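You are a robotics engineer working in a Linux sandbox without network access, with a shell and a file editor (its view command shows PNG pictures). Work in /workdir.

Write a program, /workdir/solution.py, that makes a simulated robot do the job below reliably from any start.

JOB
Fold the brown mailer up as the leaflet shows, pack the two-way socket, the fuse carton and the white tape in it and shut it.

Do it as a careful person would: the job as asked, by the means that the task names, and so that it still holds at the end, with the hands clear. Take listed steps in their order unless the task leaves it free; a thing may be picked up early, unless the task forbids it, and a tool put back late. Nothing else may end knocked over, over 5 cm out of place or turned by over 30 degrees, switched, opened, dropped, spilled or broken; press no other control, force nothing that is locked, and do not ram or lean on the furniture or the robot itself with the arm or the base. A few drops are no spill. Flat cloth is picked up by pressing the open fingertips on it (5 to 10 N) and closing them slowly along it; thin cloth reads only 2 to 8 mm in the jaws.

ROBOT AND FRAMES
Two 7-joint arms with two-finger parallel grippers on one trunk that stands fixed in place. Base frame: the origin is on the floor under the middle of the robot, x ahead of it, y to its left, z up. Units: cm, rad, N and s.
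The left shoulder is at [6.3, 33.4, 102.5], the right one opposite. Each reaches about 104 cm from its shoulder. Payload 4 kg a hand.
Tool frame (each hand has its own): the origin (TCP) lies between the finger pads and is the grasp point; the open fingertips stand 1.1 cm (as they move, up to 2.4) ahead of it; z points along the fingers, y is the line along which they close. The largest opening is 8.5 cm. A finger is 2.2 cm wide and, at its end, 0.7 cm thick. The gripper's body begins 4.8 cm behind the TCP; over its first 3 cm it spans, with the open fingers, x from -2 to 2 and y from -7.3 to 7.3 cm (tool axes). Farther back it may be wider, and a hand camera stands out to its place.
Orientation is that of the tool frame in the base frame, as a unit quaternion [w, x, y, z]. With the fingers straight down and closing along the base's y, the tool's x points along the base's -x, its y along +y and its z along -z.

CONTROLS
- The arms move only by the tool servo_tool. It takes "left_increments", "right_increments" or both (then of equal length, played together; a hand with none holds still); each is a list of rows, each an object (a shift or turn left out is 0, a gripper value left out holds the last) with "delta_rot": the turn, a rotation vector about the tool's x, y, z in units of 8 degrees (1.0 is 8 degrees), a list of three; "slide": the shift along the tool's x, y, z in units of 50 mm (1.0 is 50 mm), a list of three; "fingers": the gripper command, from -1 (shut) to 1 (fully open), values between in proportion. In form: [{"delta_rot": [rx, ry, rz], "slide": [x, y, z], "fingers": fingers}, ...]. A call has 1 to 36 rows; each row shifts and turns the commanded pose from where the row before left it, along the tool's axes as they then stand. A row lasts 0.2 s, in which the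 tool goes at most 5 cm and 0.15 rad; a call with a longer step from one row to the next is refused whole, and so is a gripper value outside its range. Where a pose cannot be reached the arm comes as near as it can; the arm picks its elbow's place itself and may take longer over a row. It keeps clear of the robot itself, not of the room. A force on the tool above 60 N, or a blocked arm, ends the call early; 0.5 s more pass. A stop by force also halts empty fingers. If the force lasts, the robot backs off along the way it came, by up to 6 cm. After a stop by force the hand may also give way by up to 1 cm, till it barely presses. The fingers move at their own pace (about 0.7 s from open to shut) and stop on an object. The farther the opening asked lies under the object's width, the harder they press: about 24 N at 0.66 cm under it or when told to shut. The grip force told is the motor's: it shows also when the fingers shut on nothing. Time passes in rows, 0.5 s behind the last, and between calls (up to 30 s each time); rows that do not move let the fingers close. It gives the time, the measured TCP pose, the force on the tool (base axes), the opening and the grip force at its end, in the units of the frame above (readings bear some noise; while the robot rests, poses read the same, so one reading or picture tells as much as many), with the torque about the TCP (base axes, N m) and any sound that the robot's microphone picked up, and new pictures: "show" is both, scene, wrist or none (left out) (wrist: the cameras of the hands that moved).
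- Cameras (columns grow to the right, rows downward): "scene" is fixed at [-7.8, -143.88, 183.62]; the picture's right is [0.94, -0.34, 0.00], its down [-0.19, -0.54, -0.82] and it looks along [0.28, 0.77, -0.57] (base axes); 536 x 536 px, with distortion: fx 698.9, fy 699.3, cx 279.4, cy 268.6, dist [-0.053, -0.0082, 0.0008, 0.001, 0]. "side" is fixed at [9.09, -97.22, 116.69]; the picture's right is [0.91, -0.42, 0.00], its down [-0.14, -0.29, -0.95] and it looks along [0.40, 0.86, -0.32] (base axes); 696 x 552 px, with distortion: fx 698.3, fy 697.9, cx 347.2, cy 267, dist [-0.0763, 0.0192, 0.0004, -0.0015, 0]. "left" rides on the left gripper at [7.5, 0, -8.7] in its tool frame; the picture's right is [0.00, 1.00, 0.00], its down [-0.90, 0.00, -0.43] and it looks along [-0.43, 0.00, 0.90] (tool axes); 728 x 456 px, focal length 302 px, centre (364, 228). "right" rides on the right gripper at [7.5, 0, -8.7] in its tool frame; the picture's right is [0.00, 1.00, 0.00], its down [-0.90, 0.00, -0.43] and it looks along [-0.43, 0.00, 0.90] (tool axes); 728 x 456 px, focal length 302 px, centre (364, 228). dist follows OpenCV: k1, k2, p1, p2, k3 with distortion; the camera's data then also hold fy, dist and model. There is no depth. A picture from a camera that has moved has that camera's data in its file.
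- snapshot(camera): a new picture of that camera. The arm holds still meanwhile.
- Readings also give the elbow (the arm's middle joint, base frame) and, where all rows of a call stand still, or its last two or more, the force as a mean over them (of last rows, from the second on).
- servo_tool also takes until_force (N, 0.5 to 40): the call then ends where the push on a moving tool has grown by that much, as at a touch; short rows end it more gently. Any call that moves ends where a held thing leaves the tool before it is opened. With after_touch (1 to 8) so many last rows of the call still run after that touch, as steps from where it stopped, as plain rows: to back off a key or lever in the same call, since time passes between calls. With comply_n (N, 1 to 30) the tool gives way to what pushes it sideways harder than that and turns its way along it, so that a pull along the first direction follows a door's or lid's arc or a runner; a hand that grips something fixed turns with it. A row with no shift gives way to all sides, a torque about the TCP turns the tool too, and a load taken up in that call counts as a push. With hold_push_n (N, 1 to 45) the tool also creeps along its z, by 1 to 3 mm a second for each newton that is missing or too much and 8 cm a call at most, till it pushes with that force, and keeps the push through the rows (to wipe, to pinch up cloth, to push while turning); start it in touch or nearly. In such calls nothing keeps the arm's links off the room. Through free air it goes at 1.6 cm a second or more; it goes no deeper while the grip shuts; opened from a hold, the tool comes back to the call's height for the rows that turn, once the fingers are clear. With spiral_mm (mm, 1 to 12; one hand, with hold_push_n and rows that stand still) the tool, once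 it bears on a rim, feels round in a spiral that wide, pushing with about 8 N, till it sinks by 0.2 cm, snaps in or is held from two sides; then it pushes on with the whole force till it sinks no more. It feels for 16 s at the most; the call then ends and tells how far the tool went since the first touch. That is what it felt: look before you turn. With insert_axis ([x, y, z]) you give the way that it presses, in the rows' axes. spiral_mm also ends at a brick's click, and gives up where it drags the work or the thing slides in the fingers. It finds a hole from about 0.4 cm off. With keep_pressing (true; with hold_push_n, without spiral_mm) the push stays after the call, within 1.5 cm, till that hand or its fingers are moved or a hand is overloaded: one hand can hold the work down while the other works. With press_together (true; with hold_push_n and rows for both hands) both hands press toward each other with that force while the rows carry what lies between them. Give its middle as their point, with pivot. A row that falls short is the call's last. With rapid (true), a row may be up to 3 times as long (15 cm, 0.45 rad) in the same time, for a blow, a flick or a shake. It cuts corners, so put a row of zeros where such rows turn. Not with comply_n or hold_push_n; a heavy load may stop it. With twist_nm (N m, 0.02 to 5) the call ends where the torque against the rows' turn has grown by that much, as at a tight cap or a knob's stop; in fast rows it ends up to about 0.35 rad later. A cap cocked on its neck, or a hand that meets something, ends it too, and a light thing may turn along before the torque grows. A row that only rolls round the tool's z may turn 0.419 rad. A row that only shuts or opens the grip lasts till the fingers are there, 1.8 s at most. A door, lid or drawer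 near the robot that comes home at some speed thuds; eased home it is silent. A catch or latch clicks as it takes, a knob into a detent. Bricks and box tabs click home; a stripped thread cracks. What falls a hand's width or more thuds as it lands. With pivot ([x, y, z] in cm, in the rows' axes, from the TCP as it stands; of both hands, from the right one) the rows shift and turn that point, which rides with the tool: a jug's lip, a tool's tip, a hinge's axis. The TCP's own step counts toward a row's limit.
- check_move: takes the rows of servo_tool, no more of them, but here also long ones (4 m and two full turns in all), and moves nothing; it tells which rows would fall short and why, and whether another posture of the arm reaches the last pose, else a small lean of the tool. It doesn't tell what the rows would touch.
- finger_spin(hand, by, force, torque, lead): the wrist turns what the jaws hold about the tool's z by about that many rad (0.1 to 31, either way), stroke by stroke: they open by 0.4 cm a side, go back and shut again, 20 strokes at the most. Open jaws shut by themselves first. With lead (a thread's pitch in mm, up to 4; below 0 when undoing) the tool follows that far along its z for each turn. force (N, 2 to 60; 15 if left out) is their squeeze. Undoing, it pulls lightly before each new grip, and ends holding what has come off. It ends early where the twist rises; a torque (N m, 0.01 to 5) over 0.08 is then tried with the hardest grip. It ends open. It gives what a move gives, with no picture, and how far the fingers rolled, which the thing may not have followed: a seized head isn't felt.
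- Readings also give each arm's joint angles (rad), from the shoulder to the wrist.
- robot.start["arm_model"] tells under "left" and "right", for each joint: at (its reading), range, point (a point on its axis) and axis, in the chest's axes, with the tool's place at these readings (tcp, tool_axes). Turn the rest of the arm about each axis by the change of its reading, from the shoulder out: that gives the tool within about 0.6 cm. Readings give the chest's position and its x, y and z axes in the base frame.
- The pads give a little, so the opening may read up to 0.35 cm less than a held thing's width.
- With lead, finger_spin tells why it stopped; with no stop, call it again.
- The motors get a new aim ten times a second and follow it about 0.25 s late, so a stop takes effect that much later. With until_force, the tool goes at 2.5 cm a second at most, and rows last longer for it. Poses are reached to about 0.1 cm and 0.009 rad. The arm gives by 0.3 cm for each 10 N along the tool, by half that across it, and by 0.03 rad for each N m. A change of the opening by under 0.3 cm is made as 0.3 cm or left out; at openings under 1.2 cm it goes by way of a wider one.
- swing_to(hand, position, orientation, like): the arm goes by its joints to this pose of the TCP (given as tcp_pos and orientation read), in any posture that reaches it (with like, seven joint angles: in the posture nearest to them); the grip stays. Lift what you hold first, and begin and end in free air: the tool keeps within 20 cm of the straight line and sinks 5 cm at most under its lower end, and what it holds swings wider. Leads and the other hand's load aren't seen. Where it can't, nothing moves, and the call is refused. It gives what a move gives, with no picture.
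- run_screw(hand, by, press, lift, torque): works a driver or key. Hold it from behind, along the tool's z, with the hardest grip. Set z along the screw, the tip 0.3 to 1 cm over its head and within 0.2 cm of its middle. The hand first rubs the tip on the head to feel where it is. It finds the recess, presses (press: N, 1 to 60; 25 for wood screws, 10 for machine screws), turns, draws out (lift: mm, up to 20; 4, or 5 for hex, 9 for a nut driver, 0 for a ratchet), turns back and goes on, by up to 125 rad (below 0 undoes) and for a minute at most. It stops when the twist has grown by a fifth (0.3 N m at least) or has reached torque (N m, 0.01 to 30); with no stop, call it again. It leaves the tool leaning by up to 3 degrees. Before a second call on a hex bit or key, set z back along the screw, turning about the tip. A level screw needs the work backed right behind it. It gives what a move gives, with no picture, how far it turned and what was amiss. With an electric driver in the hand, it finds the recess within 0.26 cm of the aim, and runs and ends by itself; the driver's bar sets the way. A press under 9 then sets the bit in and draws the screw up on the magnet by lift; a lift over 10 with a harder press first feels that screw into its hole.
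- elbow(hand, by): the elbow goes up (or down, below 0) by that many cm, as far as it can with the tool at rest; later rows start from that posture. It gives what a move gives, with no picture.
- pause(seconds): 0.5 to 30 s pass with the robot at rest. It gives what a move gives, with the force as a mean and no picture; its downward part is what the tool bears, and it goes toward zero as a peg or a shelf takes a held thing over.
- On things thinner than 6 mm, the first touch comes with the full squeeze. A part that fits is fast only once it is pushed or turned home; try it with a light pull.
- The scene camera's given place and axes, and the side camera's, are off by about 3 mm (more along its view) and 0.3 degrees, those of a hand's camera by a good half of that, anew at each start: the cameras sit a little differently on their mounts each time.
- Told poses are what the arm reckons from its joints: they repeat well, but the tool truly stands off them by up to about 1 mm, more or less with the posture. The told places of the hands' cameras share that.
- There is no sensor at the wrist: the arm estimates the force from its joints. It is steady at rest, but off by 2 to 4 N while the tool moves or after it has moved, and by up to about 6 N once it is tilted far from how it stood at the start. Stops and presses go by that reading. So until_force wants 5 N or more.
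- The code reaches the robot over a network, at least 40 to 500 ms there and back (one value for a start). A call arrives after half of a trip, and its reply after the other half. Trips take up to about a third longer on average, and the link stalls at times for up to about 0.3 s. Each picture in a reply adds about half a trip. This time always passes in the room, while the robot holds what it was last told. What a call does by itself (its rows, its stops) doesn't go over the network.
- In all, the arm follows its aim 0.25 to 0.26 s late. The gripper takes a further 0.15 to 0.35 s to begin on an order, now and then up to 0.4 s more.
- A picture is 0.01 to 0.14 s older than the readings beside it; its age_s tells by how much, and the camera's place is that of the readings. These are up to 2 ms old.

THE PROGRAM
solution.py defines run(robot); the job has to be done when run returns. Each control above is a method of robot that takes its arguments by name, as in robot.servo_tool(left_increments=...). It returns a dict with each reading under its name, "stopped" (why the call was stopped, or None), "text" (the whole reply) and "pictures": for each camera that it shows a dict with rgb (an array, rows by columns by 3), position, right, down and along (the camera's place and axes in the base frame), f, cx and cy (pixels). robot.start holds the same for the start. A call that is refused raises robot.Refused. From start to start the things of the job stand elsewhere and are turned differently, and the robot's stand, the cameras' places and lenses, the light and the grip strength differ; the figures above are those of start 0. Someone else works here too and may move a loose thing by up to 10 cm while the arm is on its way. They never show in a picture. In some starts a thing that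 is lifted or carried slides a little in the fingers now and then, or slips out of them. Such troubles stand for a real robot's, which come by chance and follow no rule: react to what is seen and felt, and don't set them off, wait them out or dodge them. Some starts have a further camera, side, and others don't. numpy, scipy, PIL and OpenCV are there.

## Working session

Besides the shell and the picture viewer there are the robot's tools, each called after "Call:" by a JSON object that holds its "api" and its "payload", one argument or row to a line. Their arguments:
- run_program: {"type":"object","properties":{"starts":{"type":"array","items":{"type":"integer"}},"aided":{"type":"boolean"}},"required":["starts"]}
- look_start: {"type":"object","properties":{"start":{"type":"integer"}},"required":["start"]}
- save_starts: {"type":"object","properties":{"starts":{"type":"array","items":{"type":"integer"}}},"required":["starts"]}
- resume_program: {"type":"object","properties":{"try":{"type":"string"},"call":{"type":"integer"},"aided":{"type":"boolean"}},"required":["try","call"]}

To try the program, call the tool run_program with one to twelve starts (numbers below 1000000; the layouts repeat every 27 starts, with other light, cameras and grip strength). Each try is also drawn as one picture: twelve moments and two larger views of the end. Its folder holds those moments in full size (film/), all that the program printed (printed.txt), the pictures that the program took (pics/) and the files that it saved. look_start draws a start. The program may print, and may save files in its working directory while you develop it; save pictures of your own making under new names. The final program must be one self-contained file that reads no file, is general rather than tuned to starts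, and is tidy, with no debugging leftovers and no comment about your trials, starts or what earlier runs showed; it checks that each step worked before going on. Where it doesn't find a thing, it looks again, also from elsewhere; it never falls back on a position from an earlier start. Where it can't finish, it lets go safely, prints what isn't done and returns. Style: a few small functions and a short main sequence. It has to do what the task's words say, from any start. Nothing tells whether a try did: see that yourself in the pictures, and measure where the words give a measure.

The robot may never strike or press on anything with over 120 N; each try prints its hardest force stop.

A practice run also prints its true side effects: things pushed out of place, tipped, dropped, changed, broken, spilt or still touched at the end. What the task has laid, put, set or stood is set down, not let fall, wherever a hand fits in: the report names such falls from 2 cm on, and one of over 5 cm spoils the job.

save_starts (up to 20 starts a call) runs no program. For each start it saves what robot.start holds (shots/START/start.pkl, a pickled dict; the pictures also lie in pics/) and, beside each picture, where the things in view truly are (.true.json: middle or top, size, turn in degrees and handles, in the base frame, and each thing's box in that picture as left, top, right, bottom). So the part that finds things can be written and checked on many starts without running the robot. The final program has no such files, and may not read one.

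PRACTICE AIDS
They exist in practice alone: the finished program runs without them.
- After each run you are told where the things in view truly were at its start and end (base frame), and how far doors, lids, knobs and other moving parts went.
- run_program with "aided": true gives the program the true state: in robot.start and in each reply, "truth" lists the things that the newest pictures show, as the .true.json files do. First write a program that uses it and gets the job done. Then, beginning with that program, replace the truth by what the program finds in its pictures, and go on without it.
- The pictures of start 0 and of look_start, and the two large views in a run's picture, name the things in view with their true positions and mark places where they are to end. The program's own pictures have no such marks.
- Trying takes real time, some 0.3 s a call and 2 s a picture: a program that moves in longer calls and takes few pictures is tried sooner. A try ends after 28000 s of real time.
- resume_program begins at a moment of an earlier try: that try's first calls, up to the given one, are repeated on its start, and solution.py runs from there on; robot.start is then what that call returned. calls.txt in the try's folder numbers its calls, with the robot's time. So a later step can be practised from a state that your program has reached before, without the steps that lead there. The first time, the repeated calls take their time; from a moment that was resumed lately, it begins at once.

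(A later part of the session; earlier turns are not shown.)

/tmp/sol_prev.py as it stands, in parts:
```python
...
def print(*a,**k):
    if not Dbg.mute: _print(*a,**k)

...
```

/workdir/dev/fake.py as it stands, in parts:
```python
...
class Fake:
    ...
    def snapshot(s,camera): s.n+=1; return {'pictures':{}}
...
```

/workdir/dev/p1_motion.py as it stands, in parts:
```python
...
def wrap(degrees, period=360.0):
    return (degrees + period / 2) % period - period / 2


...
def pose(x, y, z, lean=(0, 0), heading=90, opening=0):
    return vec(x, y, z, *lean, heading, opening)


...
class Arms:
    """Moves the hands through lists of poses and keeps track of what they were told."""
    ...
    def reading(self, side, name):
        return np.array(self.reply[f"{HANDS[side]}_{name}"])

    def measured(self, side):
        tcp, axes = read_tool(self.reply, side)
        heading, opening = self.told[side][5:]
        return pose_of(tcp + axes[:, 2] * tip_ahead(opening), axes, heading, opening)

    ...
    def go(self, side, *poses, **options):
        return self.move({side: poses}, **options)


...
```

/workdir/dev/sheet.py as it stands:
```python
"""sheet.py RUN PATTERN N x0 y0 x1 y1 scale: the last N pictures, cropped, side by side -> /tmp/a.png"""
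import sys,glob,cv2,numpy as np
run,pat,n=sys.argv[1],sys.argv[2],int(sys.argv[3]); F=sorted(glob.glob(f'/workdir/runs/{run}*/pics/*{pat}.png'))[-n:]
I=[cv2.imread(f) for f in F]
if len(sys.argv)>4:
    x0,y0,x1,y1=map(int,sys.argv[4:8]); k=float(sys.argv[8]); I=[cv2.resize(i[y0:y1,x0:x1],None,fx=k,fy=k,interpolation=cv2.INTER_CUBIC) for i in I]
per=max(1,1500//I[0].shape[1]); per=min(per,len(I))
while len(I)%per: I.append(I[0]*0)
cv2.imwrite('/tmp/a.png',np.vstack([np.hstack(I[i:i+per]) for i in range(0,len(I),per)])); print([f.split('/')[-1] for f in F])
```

Call:
{"api": "resume_program", "payload": {
  "try": "048_start0",
  "call": 296,
  "aided": true
}}

```text
start 0: the program ran to its end; ended at 878 s after 4 calls; force stops 0; side effects: order fuses was dropped, not set down; fuse carton was let fall 5 cm into its place; picture: runs/051_start0/film.png
truly, at the start (base frame, cm): brown mailer middle [31.0, -16.2, 72.1], turned -93.0 degrees; two-way socket middle [53.8, -25.4, 73.3], turned -116.0 degrees; brown mailer inside top [31.4, -16.2, 72.3], turned -93.0 degrees; fuse carton middle [64.7, -31.6, 72.9], turned 77.0 degrees; white tape middle [44.8, 14.1, 72.9], turned -154.0 degrees; brown mailer left inner wall middle [32.2, 3.7, 72.2], turned to -0.0 degrees (shut 90.0, open 0.0); brown mailer left wall top middle [32.0, 0.3, 72.2], turned to -0.0 degrees (shut 90.0, open 0.0); brown mailer left back ear middle [40.4, -4.7, 72.2], turned to 0.0 degrees (shut 90.0, open 0.0); brown mailer left outer wall middle [31.8, -3.2, 72.2], turned to -0.0 degrees (shut 90.0, open 0.0); brown mailer left lid wing middle [49.1, -6.2, 72.1], turned to 0.0 degrees (shut 90.0, open 0.0); brown mailer right lid wing middle [47.9, -28.2, 72.1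], turned to 0.0 degrees (shut 90.0, open 0.0); brown mailer left front ear middle [23.1, -3.7, 72.2], turned to -0.0 degrees (shut 90.0, open 0.0); brown mailer back wall middle [39.8, -16.7, 72.1], turned to -0.0 degrees (shut 90.0, open 0.0); brown mailer right back ear middle [39.0, -28.6, 72.1], turned to 0.0 degrees (shut 90.0, open 0.0); brown mailer right inner wall middle [29.9, -36.1, 72.2], turned to -0.0 degrees (shut 90.0, open 0.0); brown mailer lid middle [48.5, -17.2, 72.1], turned to -0.0 degrees (shut 90.0, open 0.0)
truly, at the end (base frame, cm): brown mailer middle [51.3, 0.3, 72.1], turned -91.0 degrees; two-way socket middle [51.8, -5.6, 73.3], turned -3.0 degrees; brown mailer inside top [51.7, 0.3, 72.3], turned -91.0 degrees; fuse carton middle [51.3, -1.9, 74.2], turned -2.0 degrees; white tape middle [46.6, 29.6, 72.9], turned -154.0 degrees; brown mailer lid middle [59.0, 0.1, 83.7], turned to -14.2 degrees (shut 90.0, open 0.0); brown mailer tuck flap middle [61.5, 0.0, 91.5], turned to 0.1 degrees (shut 90.0, open 0.0); brown mailer left lid wing middle [59.4, 11.1, 83.6], turned to -4.0 degrees (shut 90.0, open 0.0); brown mailer right lid wing middle [58.8, -10.9, 83.7], turned to 0.2 degrees (shut 90.0, open 0.0); brown mailer back wall middle [57.1, 0.1, 75.3], turned to 86.3 degrees (shut 90.0, open 0.0); brown mailer front wall middle [45.6, 0.4, 75.3], turned to 89.3 degrees (shut 90.0, open 0.0); brown mailer left back ear middle [54.8, 9.9, 75.3], turned to 84.7 degrees (shut 90.0, open 0.0); brown mailer left front ear middle [48.3, 9.9, 75.2], turned to 88.4 degrees (shut 90.0, open 0.0); brown mailer right back ear middle [54.4, -9.4, 75.3], turned to 87.3 degrees (shut 90.0, open 0.0); brown mailer right front ear middle [47.9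, -9.2, 75.2], turned to 89.2 degrees (shut 90.0, open 0.0); brown mailer left outer wall middle [51.6, 13.3, 72.2], turned to 0.1 degrees (shut 90.0, open 0.0)
truly, parts that move: brown mailer left inner wall turns from 90 (shut) to 0 (open) degrees: -0 at the start, -0 to 0.4 on the way, 0.4 at the end; brown mailer left wall top turns from 90 (shut) to 0 (open) degrees: -0 at the start, -0 to 0.3 on the way, 0.2 at the end; brown mailer left back ear turns from 90 (shut) to 0 (open) degrees: 0 at the start, -52.7 to 144.1 on the way, 84.7 at the end; brown mailer left outer wall turns from 90 (shut) to 0 (open) degrees: -0 at the start, -0 to 0.5 on the way, 0.1 at the end; brown mailer left lid wing turns from 90 (shut) to 0 (open) degrees: 0 at the start, -21.6 to 35.4 on the way, -4 at the end; brown mailer right lid wing turns from 90 (shut) to 0 (open) degrees: 0 at the start, 0 to 0.2 on the way, 0.2 at the end; brown mailer left front ear turns from 90 (shut) to 0 (open) degrees: -0 at the start, -47.7 to 148.5 on the way, 88.4 at the end; brown mailer back wall turns from 90 (shut) to 0 (open) degrees: -0 at the start, -0 to 154.4 on the way, 86.3 at the end
[{'name': 'two-way socket', 'centre': [51.8, -5.6, 73.3], 'size': [6.2, 3.7, 2.1], 'yaw': -3.0, 'tilt': 0, 'foot_top_z': [72.3, 74.4]}, {'name': 'fuse carton', 'centre': [51.3, -1.9, 74.2], 'size': [6.6, 4.0, 1.8], 'yaw': -2.0, 'tilt': 37, 'foot_top_z': [72.3, 76.1]}, {'name': 'white tape', 'centre': [46.6, 29.6, 72.9], 'size': [4.7, 4.5, 1.8], 'yaw': -154.0, 'tilt': 0, 'foot_top_z': [72.0, 73.8]}]
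```

```bash
cd /workdir; cat dev/p1_motion.py > solution.py; cat >> solution.py <<'E'

def run(robot):
    a=Arms(robot); a.told[1][6]=0; a.told[1]=a.measured(1); a.told[1][5]%=360; print(a.told[1]); h=180
    def T(r): 
        t=[t for t in r['truth'] if 'fuse' in t['name']]; print(t); return t[0]
    a.go(1,pose(53,0,86,heading=h)); robot.snapshot(camera='right')
    a.go(1,pose(51.5,-6.2,80,heading=h),pose(51.5,-6.2,74.8,heading=h))
    a.go(1,pose(51.5,-1.5,74.8,heading=h),step=0.4)
    a.go(1,pose(53,0,86,heading=h)); t=T(robot.snapshot(camera='right'))
    x,y,z=t['centre']; h=180+wrap(t['yaw'],180)
    a.go(1,pose(x,y,78,heading=h,opening=5.6)); print(a.go(1,pose(x,y,73.0,heading=h,opening=5.6),step=0.5,until_force=9))
    a.go(1,*[pose(x,y,73.0,heading=h)]*4); a.go(1,pose(x,y,75.5,heading=h),step=1); T(robot.snapshot(camera='right'))
    a.go(1,pose(51.7,2.8,75.5,heading=180),pose(51.7,2.8,72.9,heading=180),step=0.4)
    a.go(1,*[pose(51.7,2.8,72.9,heading=180,opening=5)]*5); a.go(1,pose(51.7,2.8,86,heading=180,opening=5)); T(robot.snapshot(camera='right'))
E
```

```text
(no output)
```

Call:
{"api": "resume_program", "payload": {
  "try": "048_start0",
  "call": 296,
  "aided": true
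}}

```text
start 0: the program ran to its end; ended at 903 s after 16 calls; force stops 0; side effects: order fuses was dropped, not set down; fuse carton was let fall 9 cm into its place; picture: runs/052_start0/film.png
truly, at the start (base frame, cm): brown mailer middle [31.0, -16.2, 72.1], turned -93.0 degrees; two-way socket middle [53.8, -25.4, 73.3], turned -116.0 degrees; brown mailer inside top [31.4, -16.2, 72.3], turned -93.0 degrees; fuse carton middle [64.7, -31.6, 72.9], turned 77.0 degrees; white tape middle [44.8, 14.1, 72.9], turned -154.0 degrees; brown mailer left inner wall middle [32.2, 3.7, 72.2], turned to -0.0 degrees (shut 90.0, open 0.0); brown mailer left wall top middle [32.0, 0.3, 72.2], turned to -0.0 degrees (shut 90.0, open 0.0); brown mailer left back ear middle [40.4, -4.7, 72.2], turned to 0.0 degrees (shut 90.0, open 0.0); brown mailer left outer wall middle [31.8, -3.2, 72.2], turned to -0.0 degrees (shut 90.0, open 0.0); brown mailer left lid wing middle [49.1, -6.2, 72.1], turned to 0.0 degrees (shut 90.0, open 0.0); brown mailer right lid wing middle [47.9, -28.2, 72.1], turned to 0.0 degrees (shut 90.0, open 0.0); brown mailer left front ear middle [23.1, -3.7, 72.2], turned to -0.0 degrees (shut 90.0, open 0.0); brown mailer back wall middle [39.8, -16.7, 72.1], turned to -0.0 degrees (shut 90.0, open 0.0); brown mailer right back ear middle [39.0, -28.6, 72.1], turned to 0.0 degrees (shut 90.0, open 0.0); brown mailer right inner wall middle [29.9, -36.1, 72.2], turned to -0.0 degrees (shut 90.0, open 0.0); brown mailer lid middle [48.5, -17.2, 72.1], turned to -0.0 degrees (shut 90.0, open 0.0)
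truly, at the end (base frame, cm): brown mailer middle [51.4, 0.4, 72.1], turned -91.0 degrees; two-way socket middle [52.0, -5.0, 73.3], turned -6.0 degrees; brown mailer inside top [51.8, 0.4, 72.3], turned -91.0 degrees; fuse carton middle [53.4, 0.0, 73.2], turned -7.0 degrees; white tape middle [46.6, 29.6, 72.9], turned -154.0 degrees; brown mailer lid middle [58.9, 0.3, 83.7], turned to -13.3 degrees (shut 90.0, open 0.0); brown mailer tuck flap middle [61.1, 0.2, 91.7], turned to 0.1 degrees (shut 90.0, open 0.0); brown mailer left lid wing middle [59.2, 11.3, 83.7], turned to -4.0 degrees (shut 90.0, open 0.0); brown mailer back wall middle [57.2, 0.3, 75.3], turned to 87.5 degrees (shut 90.0, open 0.0); brown mailer front wall middle [45.8, 0.4, 75.3], turned to 90.8 degrees (shut 90.0, open 0.0); brown mailer left back ear middle [54.8, 10.0, 75.3], turned to 84.6 degrees (shut 90.0, open 0.0); brown mailer left front ear middle [48.5, 10.0, 75.1], turned to 88.2 degrees (shut 90.0, open 0.0); brown mailer right lid wing middle [58.7, -10.8, 83.8], turned to 0.2 degrees (shut 90.0, open 0.0); brown mailer right back ear middle [54.6, -9.3, 75.3], turned to 87.4 degrees (shut 90.0, open 0.0); brown mailer right front ear middle [48.2, -9.1, 75.1], turned to 89.5 degrees (shut 90.0, open 0.0); brown mailer left outer wall middle [51.6, 13.4, 72.2], turned to 0.0 degrees (shut 90.0, open 0.0)
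truly, parts that move: brown mailer left inner wall turns from 90 (shut) to 0 (open) degrees: -0 at the start, -0 to -0 on the way, -0 at the end; brown mailer left wall top turns from 90 (shut) to 0 (open) degrees: -0 at the start, -0 to 0.2 on the way, 0.2 at the end; brown mailer left back ear turns from 90 (shut) to 0 (open) degrees: 0 at the start, 0 to 84.7 on the way, 84.6 at the end; brown mailer left outer wall turns from 90 (shut) to 0 (open) degrees: -0 at the start, -0 to 0.1 on the way, 0 at the end; brown mailer left lid wing turns from 90 (shut) to 0 (open) degrees: 0 at the start, -4 to 0 on the way, -4 at the end; brown mailer right lid wing turns from 90 (shut) to 0 (open) degrees: 0 at the start, 0 to 0.2 on the way, 0.2 at the end; brown mailer left front ear turns from 90 (shut) to 0 (open) degrees: -0 at the start, -0 to 88.4 on the way, 88.2 at the end; brown mailer back wall turns from 90 (shut) to 0 (open) degrees: -0 at the start, -0 to 90.9 on the way, 87.5 at the end
[ 5.19647986e+01  2.72991842e+00  7.57600048e+01 -1.14558413e-01
  1.94749303e-03  1.78052131e+02  0.00000000e+00]
[{'name': 'fuse carton', 'centre': [53.4, 0.0, 85.9], 'size': [6.6, 4.0, 1.8], 'yaw': 0.0, 'tilt': 0, 'foot_top_z': [85.0, 86.8]}]
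False
[{'name': 'fuse carton', 'centre': [53.4, 0.9, 73.2], 'size': [6.6, 4.0, 1.8], 'yaw': -7.0, 'tilt': 0, 'foot_top_z': [72.3, 74.1]}]
[{'name': 'fuse carton', 'centre': [53.4, 0.0, 73.2], 'size': [6.6, 4.0, 1.8], 'yaw': -7.0, 'tilt': 0, 'foot_top_z': [72.3, 74.1]}]
```

```bash
cd /workdir; cat runs/052*/printed.txt; python3 dev/sheet.py 052 right 4
```

```text
[ 5.19647986e+01  2.72991842e+00  7.57600048e+01 -1.14558413e-01
  1.94749303e-03  1.78052131e+02  0.00000000e+00]
[{'name': 'fuse carton', 'centre': [53.4, 0.0, 85.9], 'size': [6.6, 4.0, 1.8], 'yaw': 0.0, 'tilt': 0, 'foot_top_z': [85.0, 86.8]}]
False
[{'name': 'fuse carton', 'centre': [53.4, 0.9, 73.2], 'size': [6.6, 4.0, 1.8], 'yaw': -7.0, 'tilt': 0, 'foot_top_z': [72.3, 74.1]}]
[{'name': 'fuse carton', 'centre': [53.4, 0.0, 73.2], 'size': [6.6, 4.0, 1.8], 'yaw': -7.0, 'tilt': 0, 'foot_top_z': [72.3, 74.1]}]
['350_right.png', '354_right.png', '360_right.png', '364_right.png']
```

View /tmp/a.png

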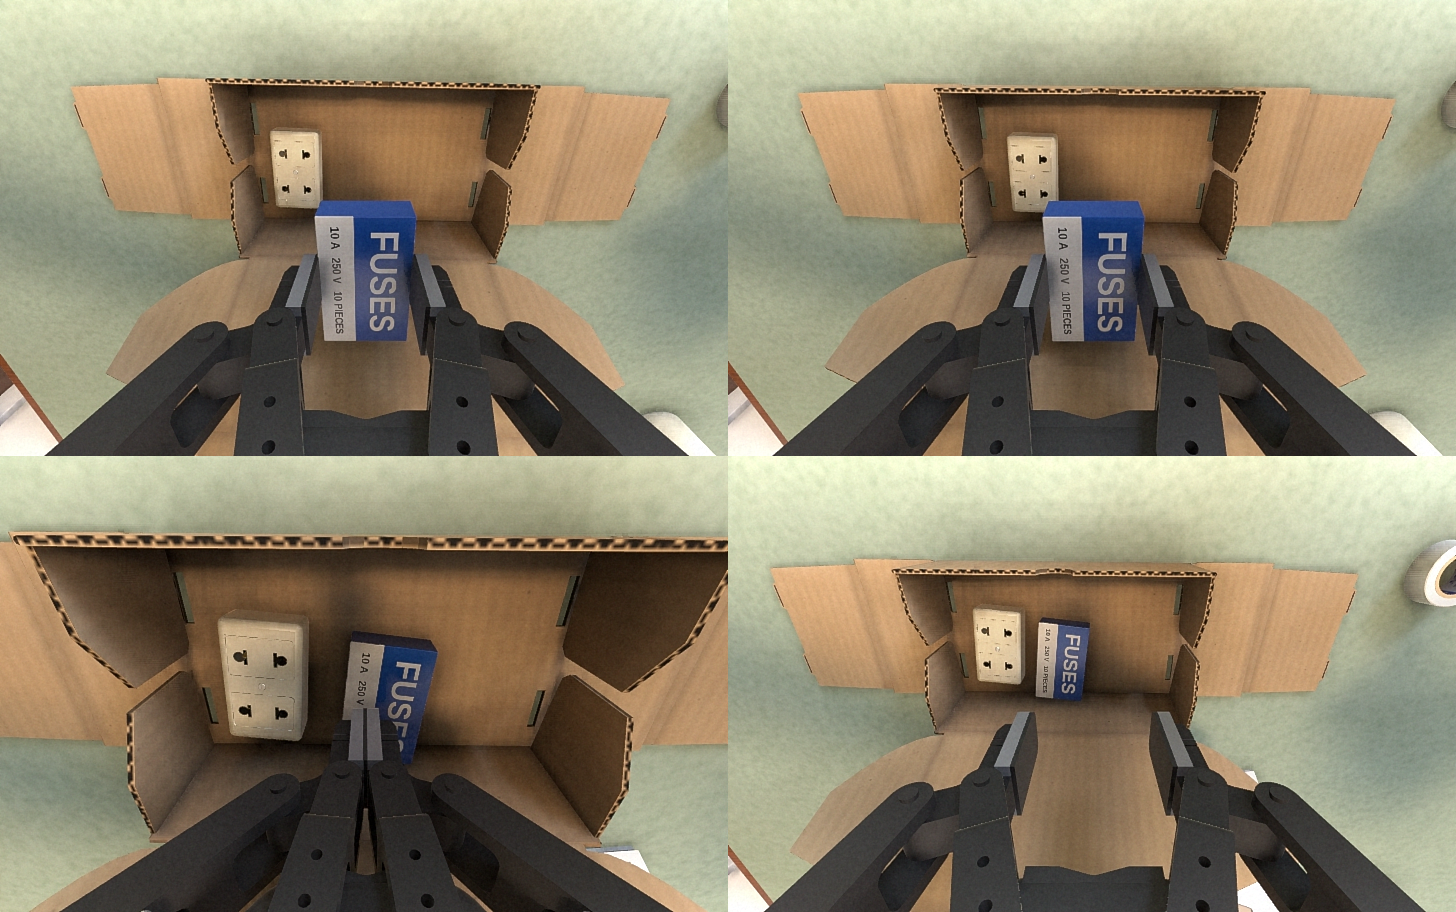

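```bash
cd /workdir; cat dev/p1_motion.py > solution.py; cat >> solution.py <<'E'

def run(robot):
    a=Arms(robot); a.told[1][6]=0; a.told[1]=a.measured(1); a.told[1][5]%=360; print(a.told[1],a.reading(1,'width')); h=180
    def T(r): 
        t=[t for t in r['truth'] if 'fuse' in t['name']]; print(t); return t[0]
    a.go(1,pose(51.7,2.8,80,heading=h)); a.go(1,*[pose(51.7,2.8,80,heading=h,opening=5.6)]*5)
    a.go(1,pose(53,2,86,heading=h,opening=5.6)); t=T(robot.snapshot(camera='right'))
    x,y,z=t['centre']; h=180+wrap(t['yaw'],180)
    a.go(1,pose(x,y,78,heading=h,opening=5.6)); print(a.go(1,pose(x,y,73.0,heading=h,opening=5.6),step=0.5,until_force=9))
    a.go(1,*[pose(x,y,73.0,heading=h)]*4); a.go(1,pose(x,y,75.0,heading=h),step=1); T(robot.snapshot(camera='right'))
    a.go(1,pose(51.7,2.8,75.0,heading=180),pose(51.7,2.8,72.9,heading=180),step=0.4)
    a.go(1,*[pose(51.7,2.8,72.9,heading=180,opening=5)]*5); a.go(1,pose(51.7,2.8,86,heading=180,opening=5)); T(robot.snapshot(camera='right'))
E
```

```text
(no output)
```

Call:
{"api": "resume_program", "payload": {
  "try": "048_start0",
  "call": 296,
  "aided": true
}}

```text
start 0: the program ran to its end; ended at 895 s after 13 calls; force stops 0; side effects: none; picture: runs/053_start0/film.png
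truly, at the start (base frame, cm): brown mailer middle [31.0, -16.2, 72.1], turned -93.0 degrees; two-way socket middle [53.8, -25.4, 73.3], turned -116.0 degrees; brown mailer inside top [31.4, -16.2, 72.3], turned -93.0 degrees; fuse carton middle [64.7, -31.6, 72.9], turned 77.0 degrees; white tape middle [44.8, 14.1, 72.9], turned -154.0 degrees; brown mailer left inner wall middle [32.2, 3.7, 72.2], turned to -0.0 degrees (shut 90.0, open 0.0); brown mailer left wall top middle [32.0, 0.3, 72.2], turned to -0.0 degrees (shut 90.0, open 0.0); brown mailer left back ear middle [40.4, -4.7, 72.2], turned to 0.0 degrees (shut 90.0, open 0.0); brown mailer left outer wall middle [31.8, -3.2, 72.2], turned to -0.0 degrees (shut 90.0, open 0.0); brown mailer left lid wing middle [49.1, -6.2, 72.1], turned to 0.0 degrees (shut 90.0, open 0.0); brown mailer right lid wing middle [47.9, -28.2, 72.1], turned to 0.0 degrees (shut 90.0, open 0.0); brown mailer left front ear middle [23.1, -3.7, 72.2], turned to -0.0 degrees (shut 90.0, open 0.0); brown mailer back wall middle [39.8, -16.7, 72.1], turned to -0.0 degrees (shut 90.0, open 0.0); brown mailer right back ear middle [39.0, -28.6, 72.1], turned to 0.0 degrees (shut 90.0, open 0.0); brown mailer right inner wall middle [29.9, -36.1, 72.2], turned to -0.0 degrees (shut 90.0, open 0.0); brown mailer lid middle [48.5, -17.2, 72.1], turned to -0.0 degrees (shut 90.0, open 0.0)
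truly, at the end (base frame, cm): brown mailer middle [51.3, 0.3, 72.1], turned -91.0 degrees; two-way socket middle [51.8, -5.5, 73.3], turned -3.0 degrees; brown mailer inside top [51.7, 0.3, 72.3], turned -91.0 degrees; fuse carton middle [51.7, 2.8, 73.2], turned 0.0 degrees; white tape middle [46.6, 29.6, 72.9], turned -154.0 degrees; brown mailer lid middle [59.0, 0.1, 83.7], turned to -14.2 degrees (shut 90.0, open 0.0); brown mailer tuck flap middle [61.5, 0.0, 91.5], turned to 0.1 degrees (shut 90.0, open 0.0); brown mailer left lid wing middle [59.4, 11.1, 83.6], turned to -4.0 degrees (shut 90.0, open 0.0); brown mailer back wall middle [57.1, 0.1, 75.3], turned to 86.3 degrees (shut 90.0, open 0.0); brown mailer front wall middle [45.6, 0.4, 75.3], turned to 89.3 degrees (shut 90.0, open 0.0); brown mailer left back ear middle [54.8, 9.9, 75.3], turned to 84.7 degrees (shut 90.0, open 0.0); brown mailer left front ear middle [48.3, 9.9, 75.2], turned to 88.3 degrees (shut 90.0, open 0.0); brown mailer right lid wing middle [58.8, -10.9, 83.7], turned to 0.2 degrees (shut 90.0, open 0.0); brown mailer right back ear middle [54.4, -9.4, 75.3], turned to 87.3 degrees (shut 90.0, open 0.0); brown mailer right front ear middle [47.9, -9.2, 75.2], turned to 89.2 degrees (shut 90.0, open 0.0); brown mailer left outer wall middle [51.6, 13.3, 72.2], turned to 0.1 degrees (shut 90.0, open 0.0)
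truly, parts that move: brown mailer left inner wall turns from 90 (shut) to 0 (open) degrees: -0 at the start, -0 to -0 on the way, -0 at the end; brown mailer left wall top turns from 90 (shut) to 0 (open) degrees: -0 at the start, -0 to 0.2 on the way, 0.2 at the end; brown mailer left back ear turns from 90 (shut) to 0 (open) degrees: 0 at the start, 0 to 84.7 on the way, 84.7 at the end; brown mailer left outer wall turns from 90 (shut) to 0 (open) degrees: -0 at the start, -0 to 0.1 on the way, 0.1 at the end; brown mailer left lid wing turns from 90 (shut) to 0 (open) degrees: 0 at the start, -4 to 0 on the way, -4 at the end; brown mailer right lid wing turns from 90 (shut) to 0 (open) degrees: 0 at the start, 0 to 0.2 on the way, 0.2 at the end; brown mailer left front ear turns from 90 (shut) to 0 (open) degrees: -0 at the start, -0 to 88.4 on the way, 88.3 at the end; brown mailer back wall turns from 90 (shut) to 0 (open) degrees: -0 at the start, -0 to 86.3 on the way, 86.3 at the end
[ 5.19647986e+01  2.72991842e+00  7.57600048e+01 -1.14558413e-01
  1.94749303e-03  1.78052131e+02  0.00000000e+00] 4.0
[{'name': 'fuse carton', 'centre': [52.1, 2.7, 73.2], 'size': [6.6, 4.0, 1.8], 'yaw': 0.0, 'tilt': 0, 'foot_top_z': [72.3, 74.1]}]
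True
[{'name': 'fuse carton', 'centre': [52.1, 2.6, 75.3], 'size': [6.6, 4.0, 1.8], 'yaw': 0.0, 'tilt': 0, 'foot_top_z': [74.4, 76.2]}]
[{'name': 'fuse carton', 'centre': [51.7, 2.8, 73.2], 'size': [6.6, 4.0, 1.8], 'yaw': 0.0, 'tilt': 0, 'foot_top_z': [72.3, 74.1]}]
```

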